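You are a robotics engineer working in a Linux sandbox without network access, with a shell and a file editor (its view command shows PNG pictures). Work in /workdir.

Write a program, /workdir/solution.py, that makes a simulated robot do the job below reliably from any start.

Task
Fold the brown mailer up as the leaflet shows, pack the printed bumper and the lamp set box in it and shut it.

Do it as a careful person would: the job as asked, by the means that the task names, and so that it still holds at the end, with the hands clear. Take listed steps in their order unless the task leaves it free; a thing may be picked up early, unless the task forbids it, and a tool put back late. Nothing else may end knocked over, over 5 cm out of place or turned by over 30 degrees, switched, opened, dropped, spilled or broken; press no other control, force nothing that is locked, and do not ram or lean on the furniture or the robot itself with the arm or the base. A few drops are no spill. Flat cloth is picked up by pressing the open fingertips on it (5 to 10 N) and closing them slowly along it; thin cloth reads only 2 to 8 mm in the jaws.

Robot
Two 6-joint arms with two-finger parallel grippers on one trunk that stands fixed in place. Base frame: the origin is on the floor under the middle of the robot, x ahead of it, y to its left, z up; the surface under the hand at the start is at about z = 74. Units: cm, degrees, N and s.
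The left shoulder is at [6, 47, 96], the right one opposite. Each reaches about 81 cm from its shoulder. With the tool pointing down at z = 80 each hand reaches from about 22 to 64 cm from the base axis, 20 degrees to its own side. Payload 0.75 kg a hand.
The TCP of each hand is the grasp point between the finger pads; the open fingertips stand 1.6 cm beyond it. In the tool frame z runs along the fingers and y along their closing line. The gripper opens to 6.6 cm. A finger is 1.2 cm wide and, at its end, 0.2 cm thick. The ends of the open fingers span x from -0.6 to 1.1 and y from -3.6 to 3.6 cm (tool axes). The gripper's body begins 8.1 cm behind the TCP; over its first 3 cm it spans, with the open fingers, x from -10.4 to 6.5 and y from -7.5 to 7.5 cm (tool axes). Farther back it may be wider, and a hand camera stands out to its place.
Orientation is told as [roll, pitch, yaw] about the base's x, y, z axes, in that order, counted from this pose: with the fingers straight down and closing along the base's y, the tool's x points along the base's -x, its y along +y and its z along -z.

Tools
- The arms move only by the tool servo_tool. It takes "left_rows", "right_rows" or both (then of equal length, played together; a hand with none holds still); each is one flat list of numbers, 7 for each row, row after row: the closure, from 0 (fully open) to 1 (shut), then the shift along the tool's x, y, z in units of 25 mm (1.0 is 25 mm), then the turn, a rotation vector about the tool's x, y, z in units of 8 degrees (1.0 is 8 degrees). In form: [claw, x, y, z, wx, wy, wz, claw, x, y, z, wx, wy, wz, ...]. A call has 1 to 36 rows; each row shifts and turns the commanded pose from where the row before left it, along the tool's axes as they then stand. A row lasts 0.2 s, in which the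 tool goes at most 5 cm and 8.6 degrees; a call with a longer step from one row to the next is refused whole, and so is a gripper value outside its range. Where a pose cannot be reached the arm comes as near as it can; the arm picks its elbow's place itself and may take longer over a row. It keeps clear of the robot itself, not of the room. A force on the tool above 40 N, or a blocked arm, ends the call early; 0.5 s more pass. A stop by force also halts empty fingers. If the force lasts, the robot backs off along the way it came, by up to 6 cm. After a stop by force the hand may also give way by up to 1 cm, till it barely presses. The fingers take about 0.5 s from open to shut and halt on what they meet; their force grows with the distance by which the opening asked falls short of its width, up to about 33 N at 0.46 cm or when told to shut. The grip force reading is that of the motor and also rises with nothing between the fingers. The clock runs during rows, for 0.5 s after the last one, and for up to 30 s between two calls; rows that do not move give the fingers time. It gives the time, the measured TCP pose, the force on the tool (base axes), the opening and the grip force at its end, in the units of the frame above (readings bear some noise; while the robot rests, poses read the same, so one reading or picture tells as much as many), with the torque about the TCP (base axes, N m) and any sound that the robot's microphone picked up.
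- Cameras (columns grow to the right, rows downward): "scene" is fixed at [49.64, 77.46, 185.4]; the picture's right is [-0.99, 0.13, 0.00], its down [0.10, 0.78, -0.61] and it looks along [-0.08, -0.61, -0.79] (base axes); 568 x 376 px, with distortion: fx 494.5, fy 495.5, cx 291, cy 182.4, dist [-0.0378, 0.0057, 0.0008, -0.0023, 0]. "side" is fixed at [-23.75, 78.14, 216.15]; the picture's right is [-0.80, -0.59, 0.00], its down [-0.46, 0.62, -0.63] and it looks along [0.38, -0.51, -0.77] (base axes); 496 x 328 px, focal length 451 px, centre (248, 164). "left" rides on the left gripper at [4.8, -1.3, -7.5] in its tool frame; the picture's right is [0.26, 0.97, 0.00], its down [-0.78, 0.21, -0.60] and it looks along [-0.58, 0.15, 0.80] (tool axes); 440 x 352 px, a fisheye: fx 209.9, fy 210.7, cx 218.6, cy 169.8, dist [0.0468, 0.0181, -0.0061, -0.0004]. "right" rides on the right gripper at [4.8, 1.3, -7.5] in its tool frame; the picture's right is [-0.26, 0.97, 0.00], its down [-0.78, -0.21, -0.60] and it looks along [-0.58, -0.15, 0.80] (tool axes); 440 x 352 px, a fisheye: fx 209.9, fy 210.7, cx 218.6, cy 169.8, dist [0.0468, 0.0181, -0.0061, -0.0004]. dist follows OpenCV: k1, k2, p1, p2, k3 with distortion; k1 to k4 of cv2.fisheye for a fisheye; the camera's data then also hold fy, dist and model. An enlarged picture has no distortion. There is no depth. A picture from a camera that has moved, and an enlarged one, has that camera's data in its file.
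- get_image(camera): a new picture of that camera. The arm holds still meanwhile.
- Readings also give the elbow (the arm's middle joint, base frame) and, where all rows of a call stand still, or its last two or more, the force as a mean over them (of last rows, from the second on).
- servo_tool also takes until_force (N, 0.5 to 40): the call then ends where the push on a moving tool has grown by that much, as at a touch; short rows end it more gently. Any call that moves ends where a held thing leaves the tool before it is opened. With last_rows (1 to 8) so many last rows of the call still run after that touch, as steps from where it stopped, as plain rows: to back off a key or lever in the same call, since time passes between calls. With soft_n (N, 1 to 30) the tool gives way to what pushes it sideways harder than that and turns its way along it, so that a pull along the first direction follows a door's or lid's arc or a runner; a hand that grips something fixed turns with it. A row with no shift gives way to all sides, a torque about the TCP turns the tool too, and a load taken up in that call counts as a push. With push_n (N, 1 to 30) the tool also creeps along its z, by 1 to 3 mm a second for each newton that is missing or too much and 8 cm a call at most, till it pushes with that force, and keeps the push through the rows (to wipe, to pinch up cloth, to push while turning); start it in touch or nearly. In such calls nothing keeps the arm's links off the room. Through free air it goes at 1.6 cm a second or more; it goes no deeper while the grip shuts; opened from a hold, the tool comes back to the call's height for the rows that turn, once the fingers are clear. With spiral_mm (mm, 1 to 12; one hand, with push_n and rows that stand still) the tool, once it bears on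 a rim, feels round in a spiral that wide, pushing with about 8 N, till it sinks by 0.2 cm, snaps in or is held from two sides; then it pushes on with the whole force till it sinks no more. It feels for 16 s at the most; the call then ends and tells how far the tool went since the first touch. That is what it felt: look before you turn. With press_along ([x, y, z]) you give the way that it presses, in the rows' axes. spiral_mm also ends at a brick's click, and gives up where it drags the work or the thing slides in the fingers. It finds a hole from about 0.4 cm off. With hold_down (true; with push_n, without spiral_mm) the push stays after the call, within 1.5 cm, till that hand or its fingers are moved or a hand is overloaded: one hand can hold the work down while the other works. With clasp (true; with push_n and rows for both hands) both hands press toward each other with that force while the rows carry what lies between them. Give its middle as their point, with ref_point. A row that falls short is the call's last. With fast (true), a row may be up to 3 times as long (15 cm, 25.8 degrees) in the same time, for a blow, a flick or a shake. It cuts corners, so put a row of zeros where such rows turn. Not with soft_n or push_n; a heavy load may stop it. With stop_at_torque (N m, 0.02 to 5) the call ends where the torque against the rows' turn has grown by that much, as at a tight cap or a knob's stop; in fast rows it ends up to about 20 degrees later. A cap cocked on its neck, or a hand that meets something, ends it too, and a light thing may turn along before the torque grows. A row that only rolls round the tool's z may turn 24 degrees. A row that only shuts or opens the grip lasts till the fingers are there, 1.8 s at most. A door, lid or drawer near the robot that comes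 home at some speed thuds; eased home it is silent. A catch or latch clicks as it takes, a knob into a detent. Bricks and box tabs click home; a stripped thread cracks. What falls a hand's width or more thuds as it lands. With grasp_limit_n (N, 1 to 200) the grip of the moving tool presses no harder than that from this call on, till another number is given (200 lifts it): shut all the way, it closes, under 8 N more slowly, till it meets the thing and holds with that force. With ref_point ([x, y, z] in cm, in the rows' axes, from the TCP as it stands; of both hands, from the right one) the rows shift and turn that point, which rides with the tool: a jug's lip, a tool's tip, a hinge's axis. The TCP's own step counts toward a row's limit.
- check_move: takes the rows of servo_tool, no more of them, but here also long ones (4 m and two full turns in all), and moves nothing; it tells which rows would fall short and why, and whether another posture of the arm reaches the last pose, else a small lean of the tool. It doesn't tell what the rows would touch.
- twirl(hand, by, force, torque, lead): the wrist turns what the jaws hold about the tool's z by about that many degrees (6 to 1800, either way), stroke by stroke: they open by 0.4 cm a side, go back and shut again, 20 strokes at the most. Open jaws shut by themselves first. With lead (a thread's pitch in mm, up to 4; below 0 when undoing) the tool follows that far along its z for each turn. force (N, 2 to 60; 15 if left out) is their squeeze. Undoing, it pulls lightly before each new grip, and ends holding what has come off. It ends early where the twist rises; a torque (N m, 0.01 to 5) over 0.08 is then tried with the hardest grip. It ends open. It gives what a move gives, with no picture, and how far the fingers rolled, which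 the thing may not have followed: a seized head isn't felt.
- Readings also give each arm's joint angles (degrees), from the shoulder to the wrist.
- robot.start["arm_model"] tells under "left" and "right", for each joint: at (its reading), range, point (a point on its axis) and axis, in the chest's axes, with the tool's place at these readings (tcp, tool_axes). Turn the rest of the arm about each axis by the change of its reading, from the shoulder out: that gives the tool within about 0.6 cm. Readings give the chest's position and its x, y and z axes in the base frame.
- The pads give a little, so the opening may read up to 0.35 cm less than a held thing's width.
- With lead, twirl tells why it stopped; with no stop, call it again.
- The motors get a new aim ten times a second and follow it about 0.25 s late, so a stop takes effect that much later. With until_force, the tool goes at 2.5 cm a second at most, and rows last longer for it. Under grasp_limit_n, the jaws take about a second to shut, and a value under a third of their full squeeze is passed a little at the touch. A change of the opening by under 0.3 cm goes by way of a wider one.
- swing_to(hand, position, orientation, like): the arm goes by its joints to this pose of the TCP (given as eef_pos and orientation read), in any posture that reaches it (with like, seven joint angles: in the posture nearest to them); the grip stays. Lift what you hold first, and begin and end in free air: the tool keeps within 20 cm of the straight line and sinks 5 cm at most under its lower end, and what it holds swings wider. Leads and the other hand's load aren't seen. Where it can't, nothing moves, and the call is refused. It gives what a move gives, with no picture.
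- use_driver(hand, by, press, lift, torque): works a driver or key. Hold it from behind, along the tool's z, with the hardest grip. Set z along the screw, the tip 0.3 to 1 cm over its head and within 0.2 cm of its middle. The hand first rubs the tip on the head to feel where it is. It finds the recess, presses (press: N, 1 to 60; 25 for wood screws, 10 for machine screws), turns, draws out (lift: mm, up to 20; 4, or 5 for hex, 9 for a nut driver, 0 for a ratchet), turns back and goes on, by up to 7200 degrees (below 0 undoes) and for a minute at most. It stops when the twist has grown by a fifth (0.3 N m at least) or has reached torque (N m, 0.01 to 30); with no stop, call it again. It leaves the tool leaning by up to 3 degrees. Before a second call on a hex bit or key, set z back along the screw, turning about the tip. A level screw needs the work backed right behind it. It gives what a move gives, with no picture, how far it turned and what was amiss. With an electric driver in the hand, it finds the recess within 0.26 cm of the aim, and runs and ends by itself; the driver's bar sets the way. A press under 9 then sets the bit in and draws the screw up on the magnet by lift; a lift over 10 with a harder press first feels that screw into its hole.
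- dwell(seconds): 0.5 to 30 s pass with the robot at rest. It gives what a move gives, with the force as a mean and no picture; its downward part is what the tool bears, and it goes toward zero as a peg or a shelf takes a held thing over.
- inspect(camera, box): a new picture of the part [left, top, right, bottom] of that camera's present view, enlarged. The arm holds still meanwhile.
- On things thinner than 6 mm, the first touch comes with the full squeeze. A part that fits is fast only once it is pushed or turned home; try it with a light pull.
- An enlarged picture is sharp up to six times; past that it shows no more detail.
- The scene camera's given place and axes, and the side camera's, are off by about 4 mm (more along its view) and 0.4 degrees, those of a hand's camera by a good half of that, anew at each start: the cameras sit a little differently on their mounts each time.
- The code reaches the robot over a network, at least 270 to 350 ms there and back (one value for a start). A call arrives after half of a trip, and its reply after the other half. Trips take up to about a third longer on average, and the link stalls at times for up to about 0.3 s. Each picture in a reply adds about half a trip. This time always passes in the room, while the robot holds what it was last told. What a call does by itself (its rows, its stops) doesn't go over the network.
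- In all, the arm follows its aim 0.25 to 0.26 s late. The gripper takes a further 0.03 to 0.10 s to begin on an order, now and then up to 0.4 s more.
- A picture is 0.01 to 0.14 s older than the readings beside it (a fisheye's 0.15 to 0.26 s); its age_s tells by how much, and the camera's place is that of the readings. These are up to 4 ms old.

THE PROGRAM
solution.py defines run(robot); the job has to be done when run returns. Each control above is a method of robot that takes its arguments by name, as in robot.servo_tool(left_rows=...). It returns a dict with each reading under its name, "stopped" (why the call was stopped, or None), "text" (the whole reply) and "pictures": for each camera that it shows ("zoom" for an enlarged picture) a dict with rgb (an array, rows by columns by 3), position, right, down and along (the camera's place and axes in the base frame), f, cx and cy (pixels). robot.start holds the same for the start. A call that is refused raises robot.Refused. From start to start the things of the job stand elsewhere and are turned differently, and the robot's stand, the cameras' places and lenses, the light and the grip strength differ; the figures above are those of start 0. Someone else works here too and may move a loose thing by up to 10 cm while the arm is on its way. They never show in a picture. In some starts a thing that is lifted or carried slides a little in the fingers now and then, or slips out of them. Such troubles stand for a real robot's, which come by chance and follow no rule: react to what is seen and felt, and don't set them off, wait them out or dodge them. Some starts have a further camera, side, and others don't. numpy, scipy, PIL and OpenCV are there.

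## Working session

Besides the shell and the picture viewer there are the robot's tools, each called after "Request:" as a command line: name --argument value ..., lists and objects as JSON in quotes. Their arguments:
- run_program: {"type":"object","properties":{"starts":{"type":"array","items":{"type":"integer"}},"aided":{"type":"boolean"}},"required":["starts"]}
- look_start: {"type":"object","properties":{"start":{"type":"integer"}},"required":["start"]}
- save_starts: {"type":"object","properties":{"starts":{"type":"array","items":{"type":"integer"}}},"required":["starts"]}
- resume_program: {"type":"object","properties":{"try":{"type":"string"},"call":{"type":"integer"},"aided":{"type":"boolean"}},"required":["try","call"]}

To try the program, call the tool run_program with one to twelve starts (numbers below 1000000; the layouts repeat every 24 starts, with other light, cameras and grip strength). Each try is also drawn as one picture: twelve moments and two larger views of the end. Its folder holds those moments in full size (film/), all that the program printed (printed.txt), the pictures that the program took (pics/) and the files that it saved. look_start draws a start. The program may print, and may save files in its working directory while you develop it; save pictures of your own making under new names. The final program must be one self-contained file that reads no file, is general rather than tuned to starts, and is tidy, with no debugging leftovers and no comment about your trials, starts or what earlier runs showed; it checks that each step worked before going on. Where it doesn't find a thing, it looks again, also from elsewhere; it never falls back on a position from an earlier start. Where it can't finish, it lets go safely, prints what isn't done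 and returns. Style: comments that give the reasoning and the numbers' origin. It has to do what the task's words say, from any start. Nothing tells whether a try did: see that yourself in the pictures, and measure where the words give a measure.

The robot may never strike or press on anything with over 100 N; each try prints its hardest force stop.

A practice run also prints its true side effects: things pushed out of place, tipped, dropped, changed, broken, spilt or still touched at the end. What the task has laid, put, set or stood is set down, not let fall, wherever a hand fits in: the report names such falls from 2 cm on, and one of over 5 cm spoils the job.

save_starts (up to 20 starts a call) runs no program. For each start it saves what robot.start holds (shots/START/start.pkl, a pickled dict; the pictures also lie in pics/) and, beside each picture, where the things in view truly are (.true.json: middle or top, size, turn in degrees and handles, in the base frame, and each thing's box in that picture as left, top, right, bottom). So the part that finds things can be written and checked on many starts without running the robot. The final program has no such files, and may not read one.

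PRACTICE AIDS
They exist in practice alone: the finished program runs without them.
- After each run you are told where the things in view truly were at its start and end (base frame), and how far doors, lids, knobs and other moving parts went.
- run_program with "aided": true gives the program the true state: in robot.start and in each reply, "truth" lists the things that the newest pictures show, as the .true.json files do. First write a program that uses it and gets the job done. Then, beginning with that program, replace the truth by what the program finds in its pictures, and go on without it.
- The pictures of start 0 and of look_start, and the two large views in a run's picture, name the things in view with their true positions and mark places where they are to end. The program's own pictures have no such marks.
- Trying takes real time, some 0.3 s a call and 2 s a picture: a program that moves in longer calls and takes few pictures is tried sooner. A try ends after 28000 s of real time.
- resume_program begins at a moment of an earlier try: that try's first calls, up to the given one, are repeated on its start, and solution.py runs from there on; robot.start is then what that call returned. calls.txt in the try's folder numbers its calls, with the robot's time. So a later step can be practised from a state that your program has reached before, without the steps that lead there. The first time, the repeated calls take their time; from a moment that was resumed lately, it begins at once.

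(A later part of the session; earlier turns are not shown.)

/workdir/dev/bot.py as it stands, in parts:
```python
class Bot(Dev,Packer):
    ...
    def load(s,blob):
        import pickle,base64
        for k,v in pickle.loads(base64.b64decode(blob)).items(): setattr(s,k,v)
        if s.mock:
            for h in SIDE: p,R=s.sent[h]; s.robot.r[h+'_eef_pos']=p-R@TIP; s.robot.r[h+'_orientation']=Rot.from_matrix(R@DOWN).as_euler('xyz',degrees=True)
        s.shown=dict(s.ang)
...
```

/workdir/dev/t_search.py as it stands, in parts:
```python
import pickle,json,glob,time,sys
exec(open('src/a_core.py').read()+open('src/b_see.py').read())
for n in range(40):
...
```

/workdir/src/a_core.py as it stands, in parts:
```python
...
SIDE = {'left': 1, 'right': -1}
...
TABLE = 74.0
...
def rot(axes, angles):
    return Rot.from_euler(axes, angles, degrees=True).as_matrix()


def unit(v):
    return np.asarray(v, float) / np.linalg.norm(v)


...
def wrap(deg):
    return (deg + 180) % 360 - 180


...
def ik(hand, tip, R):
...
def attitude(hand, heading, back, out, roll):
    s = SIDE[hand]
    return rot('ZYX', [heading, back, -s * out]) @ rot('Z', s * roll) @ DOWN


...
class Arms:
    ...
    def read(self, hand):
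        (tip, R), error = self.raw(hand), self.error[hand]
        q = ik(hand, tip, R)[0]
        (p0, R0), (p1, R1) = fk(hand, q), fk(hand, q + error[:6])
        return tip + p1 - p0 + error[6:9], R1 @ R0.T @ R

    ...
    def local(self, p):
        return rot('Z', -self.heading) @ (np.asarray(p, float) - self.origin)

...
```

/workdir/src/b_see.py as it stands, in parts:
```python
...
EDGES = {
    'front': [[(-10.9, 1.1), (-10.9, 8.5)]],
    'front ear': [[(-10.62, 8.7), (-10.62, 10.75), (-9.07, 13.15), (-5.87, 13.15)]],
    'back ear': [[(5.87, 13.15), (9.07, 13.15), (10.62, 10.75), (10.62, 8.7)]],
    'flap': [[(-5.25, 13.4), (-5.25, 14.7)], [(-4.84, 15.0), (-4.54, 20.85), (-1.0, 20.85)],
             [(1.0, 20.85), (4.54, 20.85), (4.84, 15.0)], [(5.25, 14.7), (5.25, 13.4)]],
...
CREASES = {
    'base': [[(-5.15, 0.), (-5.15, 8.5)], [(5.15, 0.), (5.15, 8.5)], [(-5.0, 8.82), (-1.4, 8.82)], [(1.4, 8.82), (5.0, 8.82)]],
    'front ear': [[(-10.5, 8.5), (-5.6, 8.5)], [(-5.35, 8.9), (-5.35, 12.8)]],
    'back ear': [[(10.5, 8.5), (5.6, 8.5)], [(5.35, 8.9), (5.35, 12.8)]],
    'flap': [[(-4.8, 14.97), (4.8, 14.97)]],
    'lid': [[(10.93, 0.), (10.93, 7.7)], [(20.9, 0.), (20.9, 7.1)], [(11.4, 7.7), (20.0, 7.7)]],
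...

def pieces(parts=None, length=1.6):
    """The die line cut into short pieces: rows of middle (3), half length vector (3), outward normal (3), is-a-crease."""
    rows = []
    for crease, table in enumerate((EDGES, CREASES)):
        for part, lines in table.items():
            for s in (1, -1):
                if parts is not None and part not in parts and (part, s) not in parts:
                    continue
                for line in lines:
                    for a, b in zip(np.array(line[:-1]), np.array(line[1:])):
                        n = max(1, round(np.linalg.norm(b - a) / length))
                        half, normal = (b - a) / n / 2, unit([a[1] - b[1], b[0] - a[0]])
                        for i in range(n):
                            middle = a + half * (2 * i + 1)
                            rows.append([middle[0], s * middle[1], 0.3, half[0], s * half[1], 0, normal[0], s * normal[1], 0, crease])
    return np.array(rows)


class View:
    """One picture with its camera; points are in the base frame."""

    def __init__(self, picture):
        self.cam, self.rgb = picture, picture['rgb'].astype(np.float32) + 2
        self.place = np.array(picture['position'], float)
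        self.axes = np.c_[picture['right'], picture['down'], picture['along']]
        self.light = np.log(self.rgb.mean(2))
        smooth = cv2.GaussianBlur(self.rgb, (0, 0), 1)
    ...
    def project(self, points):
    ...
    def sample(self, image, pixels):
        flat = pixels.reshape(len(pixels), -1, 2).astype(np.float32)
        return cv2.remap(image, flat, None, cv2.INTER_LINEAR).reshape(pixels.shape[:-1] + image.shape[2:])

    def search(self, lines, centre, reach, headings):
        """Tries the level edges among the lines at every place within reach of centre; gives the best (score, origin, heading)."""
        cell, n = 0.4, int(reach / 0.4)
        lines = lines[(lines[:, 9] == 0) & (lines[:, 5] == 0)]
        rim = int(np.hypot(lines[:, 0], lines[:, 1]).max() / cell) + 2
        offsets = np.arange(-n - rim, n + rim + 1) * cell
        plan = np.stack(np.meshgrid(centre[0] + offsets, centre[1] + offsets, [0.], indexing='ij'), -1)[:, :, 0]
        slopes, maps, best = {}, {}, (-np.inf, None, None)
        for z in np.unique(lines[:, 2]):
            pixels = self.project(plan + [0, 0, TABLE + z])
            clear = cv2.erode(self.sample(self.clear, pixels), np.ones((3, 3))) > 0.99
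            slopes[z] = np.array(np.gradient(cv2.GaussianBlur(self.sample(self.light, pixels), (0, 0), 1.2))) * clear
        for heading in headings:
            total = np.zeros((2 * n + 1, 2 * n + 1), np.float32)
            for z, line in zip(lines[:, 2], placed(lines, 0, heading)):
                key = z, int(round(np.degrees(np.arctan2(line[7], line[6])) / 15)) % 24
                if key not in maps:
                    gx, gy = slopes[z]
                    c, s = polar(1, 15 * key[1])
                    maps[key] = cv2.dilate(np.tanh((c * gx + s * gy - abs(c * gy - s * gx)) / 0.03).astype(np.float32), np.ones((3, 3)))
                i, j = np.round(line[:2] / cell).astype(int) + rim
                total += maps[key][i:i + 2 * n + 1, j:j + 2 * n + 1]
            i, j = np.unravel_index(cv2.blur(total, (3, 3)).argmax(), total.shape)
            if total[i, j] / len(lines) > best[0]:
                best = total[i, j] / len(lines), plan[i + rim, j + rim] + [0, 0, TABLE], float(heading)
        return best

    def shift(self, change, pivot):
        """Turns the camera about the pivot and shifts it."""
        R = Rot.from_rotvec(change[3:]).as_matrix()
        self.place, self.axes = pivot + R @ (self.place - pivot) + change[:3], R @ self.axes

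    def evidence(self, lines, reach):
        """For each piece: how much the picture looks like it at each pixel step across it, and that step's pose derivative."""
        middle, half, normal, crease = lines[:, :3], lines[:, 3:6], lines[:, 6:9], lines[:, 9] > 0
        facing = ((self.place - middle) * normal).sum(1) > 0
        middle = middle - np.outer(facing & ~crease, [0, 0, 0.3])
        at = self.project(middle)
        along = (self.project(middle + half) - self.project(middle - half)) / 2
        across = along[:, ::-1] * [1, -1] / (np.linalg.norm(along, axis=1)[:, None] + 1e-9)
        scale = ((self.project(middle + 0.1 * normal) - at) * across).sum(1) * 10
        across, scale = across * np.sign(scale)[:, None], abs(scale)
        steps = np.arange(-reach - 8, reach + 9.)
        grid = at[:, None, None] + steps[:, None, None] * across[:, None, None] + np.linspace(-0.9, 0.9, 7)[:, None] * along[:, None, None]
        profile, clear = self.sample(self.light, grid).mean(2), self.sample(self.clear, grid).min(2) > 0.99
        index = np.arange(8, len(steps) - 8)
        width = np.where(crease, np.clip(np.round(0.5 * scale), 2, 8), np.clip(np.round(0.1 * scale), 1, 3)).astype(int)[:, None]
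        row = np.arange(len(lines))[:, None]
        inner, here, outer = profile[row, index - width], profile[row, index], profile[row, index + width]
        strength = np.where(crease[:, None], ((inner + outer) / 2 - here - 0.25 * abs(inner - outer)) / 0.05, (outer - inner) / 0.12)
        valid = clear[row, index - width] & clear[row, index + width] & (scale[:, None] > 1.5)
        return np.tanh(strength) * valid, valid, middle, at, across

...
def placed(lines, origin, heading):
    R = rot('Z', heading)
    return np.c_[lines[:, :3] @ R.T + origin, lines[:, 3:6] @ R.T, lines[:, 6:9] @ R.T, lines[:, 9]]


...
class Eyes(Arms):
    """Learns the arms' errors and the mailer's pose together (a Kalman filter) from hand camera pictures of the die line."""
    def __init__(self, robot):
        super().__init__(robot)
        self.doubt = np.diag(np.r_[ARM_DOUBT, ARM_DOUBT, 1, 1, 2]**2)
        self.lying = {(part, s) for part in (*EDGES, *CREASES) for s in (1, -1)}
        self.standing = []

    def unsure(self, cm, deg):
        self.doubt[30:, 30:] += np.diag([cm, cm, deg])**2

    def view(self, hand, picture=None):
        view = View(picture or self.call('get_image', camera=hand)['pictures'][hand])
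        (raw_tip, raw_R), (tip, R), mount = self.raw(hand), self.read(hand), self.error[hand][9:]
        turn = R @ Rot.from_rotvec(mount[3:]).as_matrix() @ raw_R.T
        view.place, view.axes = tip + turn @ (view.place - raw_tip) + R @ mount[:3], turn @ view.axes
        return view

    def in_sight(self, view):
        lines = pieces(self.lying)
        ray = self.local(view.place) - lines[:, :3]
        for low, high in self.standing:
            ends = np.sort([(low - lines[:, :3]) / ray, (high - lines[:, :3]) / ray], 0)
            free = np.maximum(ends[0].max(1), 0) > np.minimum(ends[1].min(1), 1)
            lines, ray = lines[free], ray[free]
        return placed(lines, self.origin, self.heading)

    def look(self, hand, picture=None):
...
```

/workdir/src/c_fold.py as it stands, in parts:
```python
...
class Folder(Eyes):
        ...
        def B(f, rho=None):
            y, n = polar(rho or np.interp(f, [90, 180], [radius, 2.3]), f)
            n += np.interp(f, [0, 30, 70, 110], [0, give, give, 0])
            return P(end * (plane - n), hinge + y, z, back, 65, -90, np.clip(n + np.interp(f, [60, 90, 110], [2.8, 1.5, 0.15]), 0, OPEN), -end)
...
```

View /tmp/m.png

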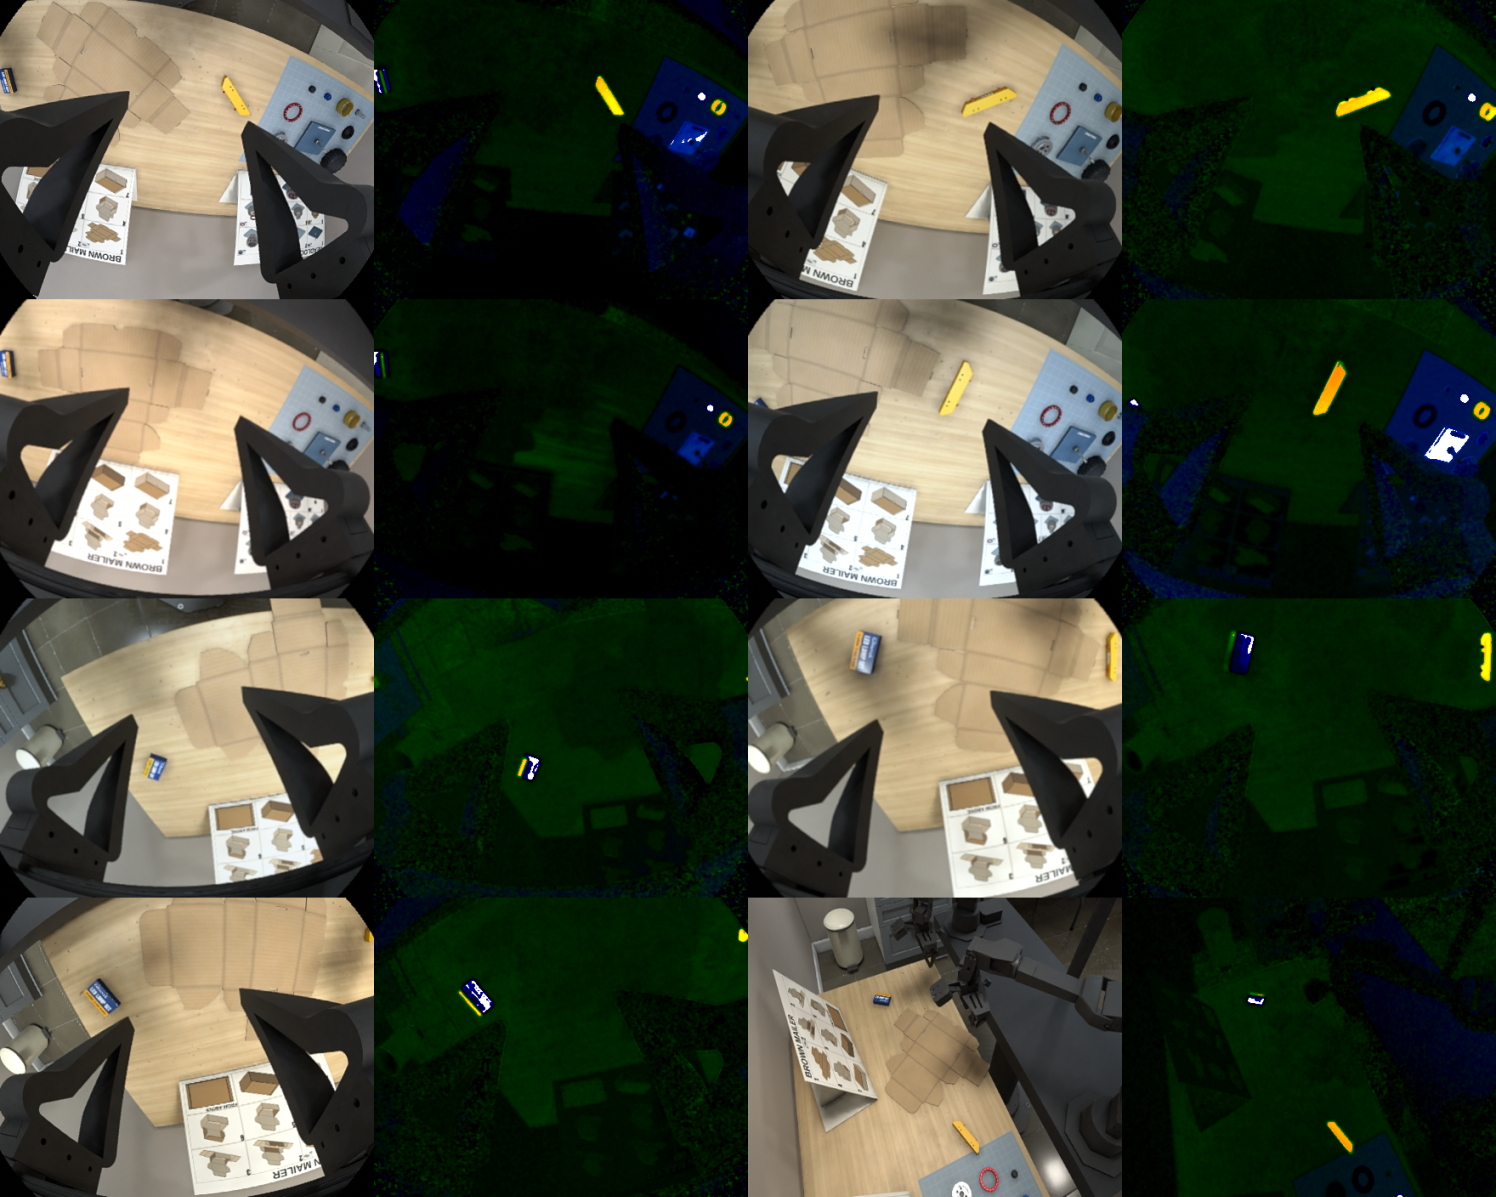

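```bash
cd /workdir && python3 - <<'E'
s=open('src/b_see.py').read()
s=s.replace('''        cell, n = 0.4, int(reach / 0.4)
        lines = lines[(lines[:, 9] == 0) & (lines[:, 5] == 0)]
        rim = int(np.hypot(lines[:, 0], lines[:, 1]).max() / cell) + 2
        offsets = np.arange(-n - rim, n + rim + 1) * cell
        plan = np.stack(np.meshgrid(centre[0] + offsets, centre[1] + offsets, [0.], indexing='ij'), -1)[:, :, 0]
''','''        cell, n = 0.4, int(reach / 0.4)
        lines = lines[(lines[:, 9] == 0) & (lines[:, 5] == 0)]
        rim = int(np.hypot(lines[:, 0], lines[:, 1]).max() / cell) + 2
        plan = grid(centre, cell, n + rim)
''').replace("pixels = self.project(plan + [0, 0, TABLE + z])","pixels = self.project(plan + [0, 0, z])").replace("plan[i + rim, j + rim] + [0, 0, TABLE], float","plan[i + rim, j + rim], float")
s=s.replace('''class View:''','''BUMPER, LAMP = 'printed bumper', 'lamp set box'
SIZE = {BUMPER: (10.6, 2.4), LAMP: (7.0, 4.2)}
THICK = 1.75


def grid(centre, cell, n):
    offsets = np.arange(-n, n + 1) * cell
    return np.stack(np.meshgrid(centre[0] + offsets, centre[1] + offsets, [TABLE], indexing='ij'), -1)[:, :, 0]


class View:''')
s=s.replace('''    def shift(self, change, pivot):''','''    def spot(self, item, centre, reach):
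        """The best match (score, centre, direction of the long side) for a thing's coloured outline within reach of centre."""
        red, green, blue = np.moveaxis(np.log(cv2.GaussianBlur(self.rgb, (0, 0), 0.7) + 6), 2, 0)
        wood = self.clear > 0.5
        yellow, blue = green - blue - 1.2 * (red - green), blue - (red + green) / 2
        yellow = np.clip((yellow - np.median(yellow[wood]) - 0.1) / 0.25, 0, 1) * (red > np.median(red[wood]) - 1.2)
        blue = np.clip((blue - np.median(blue[wood]) - 0.3) / 0.25, 0, 1) * (blue > 0.05)
        corners = np.array([[1, 1], [1, -1], [-1, -1], [-1, 1]]) * SIZE[item] / 2
        axes = np.arange(0, 180, 12.)
        for cell in (0.4, 0.12):
            rim = int(8.5 / cell)
            plan = grid(centre, cell, int(reach / cell) + rim) + [0, 0, THICK / 2]
            y, b = (self.sample(layer, self.project(plan)) for layer in (yellow, blue))
            if item == LAMP:
                mixed = cv2.morphologyEx(np.maximum(y, b), cv2.MORPH_CLOSE, np.ones((int(1 / cell) | 1,) * 2))
                colour = mixed * np.clip(8 * cv2.GaussianBlur(b, (0, 0), 2 / cell), 0, 1)
            else:
                colour = y
            # Seen aslant, the sides smear the outline along the line of sight.
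            smear = (cell < 0.2) * (np.asarray(centre)[:2] - self.place[:2]) / (self.place[2] - TABLE) * THICK / 2
            best = -np.inf, centre, 0.
            for axis in axes:
                outline = corners @ rot('Z', axis)[:2, :2].T
                hull = cv2.convexHull(np.round((np.r_[outline + smear, outline - smear][:, ::-1] / cell + rim) * 16).astype(np.int32))
                inside = cv2.fillConvexPoly(np.zeros((2 * rim + 1,) * 2, np.uint8), hull, 255, cv2.LINE_AA, 4) / np.float32(255)
                ring = cv2.dilate(inside, cv2.getStructuringElement(cv2.MORPH_ELLIPSE, (int(2.8 / cell) | 1,) * 2)) - inside
                score = cv2.matchTemplate(colour, inside / inside.sum() - ring / ring.sum(), cv2.TM_CCORR)
                i, j = np.unravel_index(score.argmax(), score.shape)
                if score[i, j] > best[0]:
                    best = float(score[i, j]), plan[i + rim, j + rim], axis
            centre, reach, axes = best[1], 1.5, best[2] + np.arange(-16, 17, 2.)
        return best

    def shift(self, change, pivot):''')
open('src/b_see.py','w').write(s)
E
cat > dev/t_spot.py <<'E'
import pickle,json,glob,time,sys
exec(open('src/a_core.py').read()+open('src/b_see.py').read())
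for n in range(0,40):
    st=pickle.load(open(f'shots/{n}/start.pkl','rb'))
    o=f'{n:2d}'
    for it in(BUMPER,LAMP):
      tr=[t for f in glob.glob(f'shots/{n}/pics/*.true.json') for t in json.load(open(f))['things'] if t['name']==it][0]
      for c in('scene','side','left' if it==BUMPER else 'right'):
        t=time.time(); v=View(st['pictures'][c]); sc,p,h=v.spot(it,[40,0],55)
        d=np.linalg.norm(p[:2]-tr['centre'][:2])
        o+=f" |{sc:.2f} "+(f"{d:3.1f} {wrap(2*(h-tr['yaw']))/2:3.0f}" if d<6 else '  WRONG')
      o+=' |'
    print(o)
E
python3 dev/t_spot.py
```

```text
 0 |0.85 1.2   0 |0.83 0.8   0 |0.88 1.9   2 | |0.55 1.4  -6 |0.17   WRONG |0.81 1.4   2 |
 1 |0.80 0.9   1 |0.81 0.5   1 |0.80 1.2  -1 | |0.23   WRONG |0.70 0.3   1 |0.42 0.3 -11 |
 2 |0.83 1.0   1 |0.15   WRONG |0.81 1.9   3 | |0.75 1.4   0 |0.68 1.2  -4 |0.85 0.7   2 |
 3 |0.75 1.3   0 |0.77 0.8   0 |0.85 4.0  -2 | |0.59 2.1  -5 |0.17 0.6   9 |0.55 2.0  -1 |
 4 |0.69 2.7   2 |0.86 0.1   0 |0.83 1.4   0 | |0.70 0.7  -3 |0.57 0.2   5 |0.76 1.7  -3 |
 5 |0.18 1.4  11 |0.82 0.4   1 |0.74 4.4   3 | |0.78 0.9   4 |0.74 0.1   0 |0.73 0.2  -8 |
 6 |0.86 1.0   0 |0.63 0.7   0 |0.82 2.0  -2 | |0.24   WRONG |0.66 0.9   2 |0.57 1.0   0 |
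 7 |0.89 0.7   0 |0.85 0.6   0 |0.68 3.9  -2 | |0.68 1.1  -6 |0.76 0.4  -4 |0.72 2.1 -10 |
 8 |0.59 0.6 -12 |0.84 0.6   0 |0.84 2.2   4 | |0.86 0.6   1 |0.44 0.9  11 |0.63 0.6   3 |
 9 |0.83 0.8   0 |0.79 2.2   0 |0.37   WRONG | |0.16 1.9 -19 |0.31 1.7   1 |0.25 2.3 -33 |
10 |0.86 1.0   0 |0.81 1.3   0 |0.53 1.2   6 | |0.24 0.8   9 |0.64 0.8  -1 |0.53 3.0   3 |
11 |0.50 2.9 -17 |0.80 0.5  -1 |0.88 1.3  -1 | |0.81 0.3  -1 |0.22   WRONG |0.70 2.3  -7 |
12 |0.84 0.1   1 |0.75 1.2   1 |0.67 2.0  -1 | |0.67 0.5  -4 |0.77 0.8   2 |0.58 1.4   0 |
13 |0.87 0.3  -1 |0.84 0.9  -1 |0.84 1.7   3 | |0.44 1.3  81 |0.86 0.7  -1 |0.71 0.7   1 |
14 |0.81 0.5  -1 |0.85 0.1   1 |0.83 1.0   1 | |0.43 2.0  86 |0.67 0.2   2 |0.83 0.9  -2 |
15 |0.86 1.2  -1 |0.31 1.8  -3 |0.86 1.2   1 | |0.57 0.8  -9 |0.50 0.3   3 |0.68 1.2 -11 |
16 |0.83 1.2  -1 |0.83 1.1   1 |0.63 1.7   3 | |0.50 1.2  -5 |0.28 0.5  11 |0.72 3.0  -3 |
17 |0.61 3.4   2 |0.78 0.2   2 |0.88 0.8  -2 | |0.10 2.6  18 |0.59 0.1   4 |0.80 2.7   0 |
18 |0.80 1.8   0 |0.76 0.1   0 |0.76 0.9   2 | |0.06 2.6 -85 |0.73 0.2  -3 |0.68 1.2  -1 |
19 |0.86 0.6   1 |0.78 0.2   1 |0.83 2.0   3 | |0.60 1.0   0 |0.72 0.2   4 |0.76 1.9   2 |
20 |0.86 1.3  -1 |0.80 1.3  -1 |0.80 2.8   1 | |0.70 2.2  -6 |0.50 1.0  -2 |0.05   WRONG |
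21 |0.83 2.3   2 |0.76 0.7   0 |0.80 2.4   0 | |0.43 1.2  -4 |0.31 1.4  32 |0.43 3.4  60 |
22 |0.83 0.3   1 |0.39 3.4  -3 |0.61 2.3  -3 | |0.90 0.3   1 |0.48   WRONG |0.48 3.2  -9 |
23 |0.54 2.5  -8 |0.21 3.7 -50 |0.88 0.4   0 | |0.33 1.2  13 |0.83 0.6   3 |0.89 2.3   1 |
24 |0.51 4.7   0 |0.63 1.8   6 |0.87 1.6   2 | |0.58 0.6   4 |0.31 1.2 -20 |0.20 0.5 -46 |
25 |0.87 0.5   1 |0.80 1.0   1 |0.80 1.2  -1 | |0.49 1.8 -51 |0.27   WRONG |0.84 0.7  -3 |
26 |0.82 0.1  -3 |0.84 1.0  -1 |0.80 1.8   5 | |0.84 0.5   2 |0.50 1.6  24 |0.86 1.3   2 |
27 |0.80 1.0   0 |0.84 0.8   0 |0.87 3.3   0 | |0.34 1.7   1 |0.22   WRONG |0.74 1.7  -3 |
28 |0.46 1.7  -2 |0.65 1.6   0 |0.13 5.4 -72 | |0.68 0.8   1 |0.22   WRONG |0.85 2.0  -3 |
29 |0.79 1.3   3 |0.85 0.8   1 |0.58   WRONG | |0.87 1.2  -2 |0.33 1.4  -4 |0.79 0.5  -4 |
30 |0.77 1.2   0 |0.84 0.5   0 |0.85 1.4   0 | |0.49 2.0  14 |0.71 0.4   0 |0.76 1.4  -2 |
31 |0.88 0.8   0 |0.84 0.8   0 |0.53 3.9   0 | |0.63 1.3 -10 |0.76 0.7  -2 |0.86 2.2  -2 |
32 |0.47 2.3  -8 |0.85 0.6   0 |0.81 1.9   2 | |0.80 0.5   3 |0.70 0.6   3 |0.50 0.5   1 |
33 |0.42   WRONG |0.71 1.0   0 |0.48   WRONG | |0.83 0.2  -1 |0.77 0.6  -3 |0.57 2.4  -3 |
34 |0.87 0.9   0 |0.83 0.1   0 |0.75 1.3   0 | |0.72 0.9   1 |0.30   WRONG |0.51 2.8  -1 |
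35 |0.70 1.8  -3 |0.84 0.5  -1 |0.85 2.1  -1 | |0.14   WRONG |0.69 0.4   5 |0.80 2.2  -3 |
36 |0.84 0.3   1 |0.18 5.0  87 |0.83 2.1  -1 | |0.79 0.1  -2 |0.49 0.2   0 |0.62 1.7   0 |
37 |0.79 0.9  -1 |0.79 1.3  -3 |0.88 1.4   3 | |0.39 1.7   1 |0.33 0.9 -15 |0.52 0.4   3 |
38 |0.85 1.2   1 |0.76 1.0   1 |0.82 0.9   1 | |0.79 1.1   4 |0.65 1.3   4 |0.87 1.4  -2 |
39 |0.66 1.3  -1 |0.50 0.8  -3 |0.85 0.9   1 | |0.76 0.4  -3 |0.66 0.8   1 |0.46 2.8 -37 |
```

```bash
cd /workdir && python3 - <<'E'
s=open('src/b_see.py').read()
old=s[s.index('def pieces('):s.index("BUMPER, LAMP =")]
new='''CUT, CREASE, CORNER = 0, 1, 2


def chopped(a, b, normal, kind):
    """A line in pieces of about 1.6 cm: rows of middle (3), half length vector (3), normal toward the brighter side (3), kind."""
    a, b = np.array(a, float), np.array(b, float)
    n = max(1, round(np.linalg.norm(b - a) / 1.6))
    return [np.r_[a + (b - a) * (i + 0.5) / n, (b - a) / n / 2, normal, kind] for i in range(n)]


def pieces(parts=None):
    """The die line of those parts, (name, side), that still lie flat."""
    rows = []
    for kind, table in ((CUT, EDGES), (CREASE, CREASES)):
        for part, s in ((part, s) for part in table for s in (1, -1) if parts is None or (part, s) in parts):
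            for line in table[part]:
                for (ax, ay), (bx, by) in zip(line, line[1:]):
                    rows += chopped([ax, s * ay, 0.3], [bx, s * by, 0.3], unit([ay - by, s * (bx - ax), 0]), kind)
    return np.array(rows).reshape(-1, 10)


def tray_lines(s):
    """The folded tray seen from side s. Light comes from above, so its upright faces are darker than all round them."""
    rows = chopped([-5, 8.9 * s, 0], [5, 8.9 * s, 0], [0, s, 0], CORNER) + chopped([-5, 8.95 * s, 6], [5, 8.95 * s, 6], [0, -s, 0], CORNER)
    for end in (1, -1):
        rows += chopped([5.3 * end, 8.95 * s, 0.2], [5.4 * end, 8.95 * s, 5.8], [end, 0, 0], CORNER)
    rows += chopped([-4.4, -8 * s, 0.35], [4.4, -8 * s, 0.35], [0, s, 0], CORNER)
    return np.array(rows + chopped([-4.6, -8 * s, 6.1], [4.6, -8 * s, 6.1], [0, -s, 0], CORNER))


'''
s=s.replace(old,new)
s=s.replace("lines = lines[(lines[:, 9] == 0) & (lines[:, 5] == 0)]","lines = lines[(lines[:, 9] != CREASE) & (lines[:, 5] == 0)]")
s=s.replace("lines[:, 6:9], lines[:, 9] > 0","lines[:, 6:9], lines[:, 9] == CREASE").replace("np.outer(facing & ~crease, [0, 0, 0.3])","np.outer(facing & (lines[:, 9] == CUT), [0, 0, 0.3])")
s=s.replace('''        lines = pieces(self.lying)
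        ray =''','''        if self.tray:
            return placed(tray_lines(np.sign(self.local(view.place)[1])), self.origin, self.heading)
        lines = pieces(self.lying)
        ray =''').replace("        self.standing = []\n","        self.standing, self.tray = [], False\n")
open('src/b_see.py','w').write(s)
E
cat > dev/t_tray.py <<'E'
import pickle,json,glob,time,sys
exec(open('src/a_core.py').read()+open('src/b_see.py').read())
ims=[]
for f in sys.argv[1:]:
    h,pic,reply,state,true=pickle.load(open(f,'rb'))
    class R: start=reply
    e=Eyes(R); e.__dict__.update({k:v for k,v in state.items()}); e.tray=True
    g=state.get('gauge'); g=np.r_[g,0][:3]
    T=np.r_[true[0][:2]-g[:2],TABLE]; Th=true[1]-g[2]
    o=f[5:]+' '+h[0]
    for off in ([0,0,0],[.8,-.6,3],[-.8,.8,-3]):
        e.origin=T+[off[0],off[1],0]; e.heading=Th+off[2]; e.error=dict(state['error']); e.doubt=state['doubt'].copy(); e.unsure(.8,3)
        ok=e.look(h,pic); m,q,n,v=e.seen
        o+=f" | q{q:.2f} n{n} {np.round(e.local(T)[:2],1)} {wrap(Th-e.heading):.1f}"
    sc,p,hd=e.view(h,pic).search(tray_lines(SIDE[h]),T,12,range(-45,46,3)); print(o,f'| S{sc:.2f}',(p-T)[:2].round(1),round(hd-Th))
    im=cv2.resize(pic['rgb'][:,:,::-1],None,fx=2,fy=2); v=e.view(h,pic); Ln=e.in_sight(v)
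    for p in v.project(Ln[:,:3]): cv2.circle(im,(int(p[0]*2+1),int(p[1]*2+1)),2,(0,0,255),-1)
    ims.append(im[60:600,170:710])
while len(ims)%3: ims.append(ims[0]*0)
cv2.imwrite('/tmp/m.png',np.vstack([np.hstack(ims[i:i+3]) for i in range(0,len(ims),3)]))
E
python3 dev/t_tray.py runs/064_start54/look{110,150,173,211}.pkl runs/063_start54/look{106,146}.pkl
```

```text
064_start54/look110.pkl l | q0.97 n28 [0.1 0.2] -0.2 | q0.97 n28 [-0.1  0.3] -2.0 | q0.98 n28 [0.4 0.2] 1.7 | S0.90 [0.4 0. ] 6
064_start54/look150.pkl r | q0.97 n32 [ 0.  -0.2] -0.6 | q0.97 n32 [ 0.2 -0.2] -1.2 | q0.95 n32 [ 0.3 -0.2] -1.1 | S1.00 [-0.8  0. ] 2
064_start54/look173.pkl l | q1.00 n30 [0.  0.1] -0.2 | q1.00 n30 [0.  0.1] -0.4 | q1.00 n30 [0.1 0.1] 0.4 | S0.96 [-0.4  0. ] 0
064_start54/look211.pkl l | q1.00 n22 [0.2 0.1] 0.1 | q1.00 n22 [0.1 0.3] -0.8 | q1.00 n22 [0.4 0. ] 0.7 | S0.87 [0.4 0. ] -7
063_start54/look106.pkl l | q0.96 n28 [0.  0.1] -0.2 | q0.96 n28 [-0.1  0.1] -1.3 | q0.96 n28 [ 0.2 -0. ] 1.5 | S0.89 [0.8 0. ] 3
063_start54/look146.pkl r | q0.61 n32 [-0.4  2.2] 2.6 | q0.60 n32 [-0.1  2.2] 0.7 | q0.61 n32 [-0.6  2.2] 3.9 | S0.65 [10.   2.8] 38
```

View /tmp/m.png

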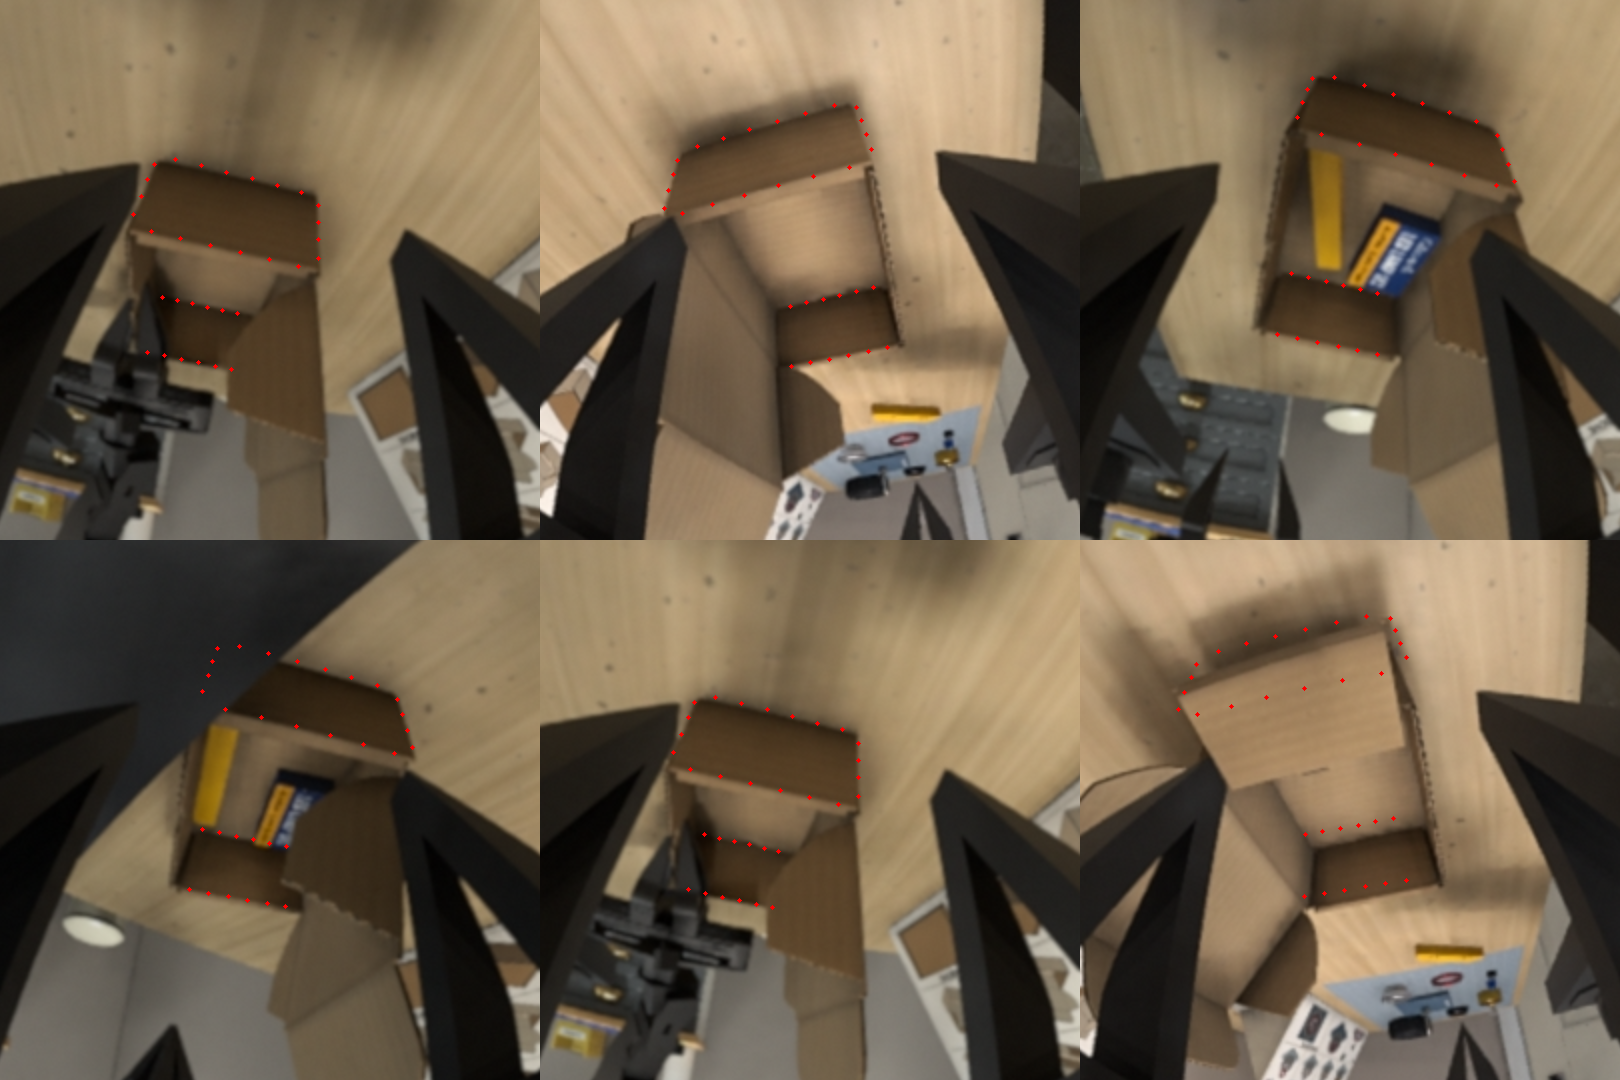

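```bash
cd /workdir && cat > /tmp/it.py <<'E'
import pickle,json,glob
exec(open('src/a_core.py').read()+open('src/b_see.py').read())
for n in range(24):
    o=f'{n:2d}'
    for it,h,off in((BUMPER,'left',2.8),(LAMP,'right',0)):
      tr=[t for f in glob.glob(f'shots/{n}/pics/*.true.json') for t in json.load(open(f))['things'] if t['name']==it][0]
      c=np.array(tr['centre']); o+=f" | {c[0]:4.1f} {c[1]:5.1f} {tr['yaw']:4.0f} t{tr['tilt']}"
      for flip in(0,180):
        hd=wrap(tr['yaw']-90+flip); R=attitude(h,hd,0,0,-90); tip=np.r_[c[:2],74.5]+rot('Z',hd)@[0,SIDE[h]*off,0]
        q,d=ik(h,tip,R); B=tip+np.array([[6.6,2.5,0],[6.6,-2.5,0],[2.2,7.5,0],[2.2,-7.5,0],[-2.2,7.5,0],[-2.2,-7.5,0]])@R.T
        o+=f" [J7 {q[5]:4.0f} d{d:.0f} x{B[:,0].min():.0f}]"
    print(o)
E
python3 /tmp/it.py
```

```text
 0 | 41.0  29.3   50 t0 [J7 -107 d40 x36] [J7   81 d39 x32] | 45.5 -32.8 -176 t0 [J7 -164 d42 x43] [J7   16 d42 x39]
 1 | 38.8  18.7  -49 t0 [J7  172 d46 x34] [J7   -9 d41 x30] | 40.6 -42.3  -35 t0 [J7   42 d35 x34] [J7 -137 d35 x34]
 2 | 42.0  29.7  -71 t0 [J7  137 d42 x35] [J7  -48 d38 x33] | 54.5 -30.9  -32 t0 [J7   50 d51 x48] [J7 -129 d51 x49]
 3 | 32.6  30.7  170 t0 [J7   23 d29 x23] [J7 -160 d34 x32] | 45.3 -28.2   13 t0 [J7   12 d44 x38] [J7 -167 d43 x41]
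 4 | 23.0  27.3 -154 t0 [J7   81 d25 x13] [J7 -110 d27 x20] | 37.7 -29.6   47 t0 [J7  -18 d36 x31] [J7  162 d36 x31]
 5 | 51.5  25.8   -1 t0 [J7 -157 d53 x52] [J7   25 d48 x42] | 46.0 -27.3 -160 t0 [J7 -174 d44 x41] [J7    6 d45 x39]
 6 | 34.1  37.4  142 t0 [J7  -21 d27 x25] [J7  162 d32 x30] | 33.4 -26.6  -78 t0 [J7  114 d34 x26] [J7  -65 d34 x26]
 7 | 50.4  33.4  136 t0 [J7  -28 d44 x42] [J7  154 d49 x46] | 35.5 -34.4  -30 t0 [J7   53 d32 x29] [J7 -127 d32 x30]
 8 | 38.3  27.6  -68 t0 [J7  145 d40 x32] [J7  -39 d36 x29] | 27.7 -26.8 -139 t0 [J7 -178 d29 x21] [J7    2 d30 x21]
 9 | 49.3  27.1   28 t0 [J7 -130 d49 x46] [J7   55 d46 x40] | 38.9 -43.6  179 t0 [J7 -173 d33 x37] [J7    7 d33 x32]
10 | 53.8  19.4  -78 t0 [J7  134 d57 x47] [J7  -50 d54 x45] | 34.3 -28.1 -163 t0 [J7 -163 d34 x30] [J7   17 d34 x27]
11 | 27.7  26.2  129 t0 [J7   -8 d28 x19] [J7  173 d33 x22] | 44.2 -27.2 -113 t0 [J7  140 d43 x36] [J7  -39 d43 x36]
12 | 41.5  21.8    5 t0 [J7 -142 d46 x41] [J7   43 d42 x32] | 31.8 -30.3  -34 t0 [J7   66 d31 x25] [J7 -113 d31 x26]
13 | 33.8  30.9  129 t0 [J7  -23 d30 x25] [J7  161 d35 x28] | 36.5 -24.6  167 t0 [J7 -130 d38 x33] [J7   49 d38 x30]
14 | 40.7  13.5  171 t0 [J7   37 d46 x31] [J7 -147 d50 x40] | 53.9 -33.5   38 t0 [J7  -22 d50 x47] [J7  158 d50 x48]
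15 | 50.9  31.4  151 t0 [J7  -10 d45 x41] [J7  171 d50 x48] | 43.5 -33.7  157 t0 [J7 -137 d40 x39] [J7   42 d40 x36]
16 | 40.4  25.1  143 t0 [J7   -5 d38 x31] [J7  176 d43 x36] | 45.6 -32.2  -17 t0 [J7   37 d42 x39] [J7 -142 d42 x41]
17 | 43.9  26.1   50 t0 [J7 -104 d44 x39] [J7   82 d43 x35] | 49.0 -30.9 -170 t0 [J7 -169 d46 x46] [J7   10 d46 x42]
18 | 35.9  35.3  -14 t0 [J7 -173 d35 x35] [J7    8 d30 x26] | 36.4 -25.1  -59 t0 [J7   94 d37 x29] [J7  -85 d37 x29]
19 | 43.4  37.0  115 t0 [J7  -53 d37 x34] [J7  133 d40 x37] | 57.8 -23.7  -38 t0 [J7   62 d57 x51] [J7 -118 d57 x51]
20 | 24.5  24.6  -27 t0 [J7 -158 d31 x22] [J7   26 d27 x15] | 27.0 -28.6  114 t0 [J7  -72 d28 x19] [J7  107 d28 x19]
21 | 42.8  48.3   20 t0 [J7 -163 d39 x41] [J7   19 d34 x33] | 38.8 -25.7 -124 t0 [J7  157 d39 x31] [J7  -23 d39 x31]
22 | 44.6  24.8 -161 t0 [J7   51 d43 x35] [J7 -133 d46 x43] | 45.7 -35.9  173 t0 [J7 -157 d41 x43] [J7   22 d41 x39]
23 | 30.8  33.9  -56 t0 [J7  154 d30 x25] [J7  -31 d26 x22] | 34.0 -32.3   17 t0 [J7   11 d32 x27] [J7 -169 d31 x30]
```

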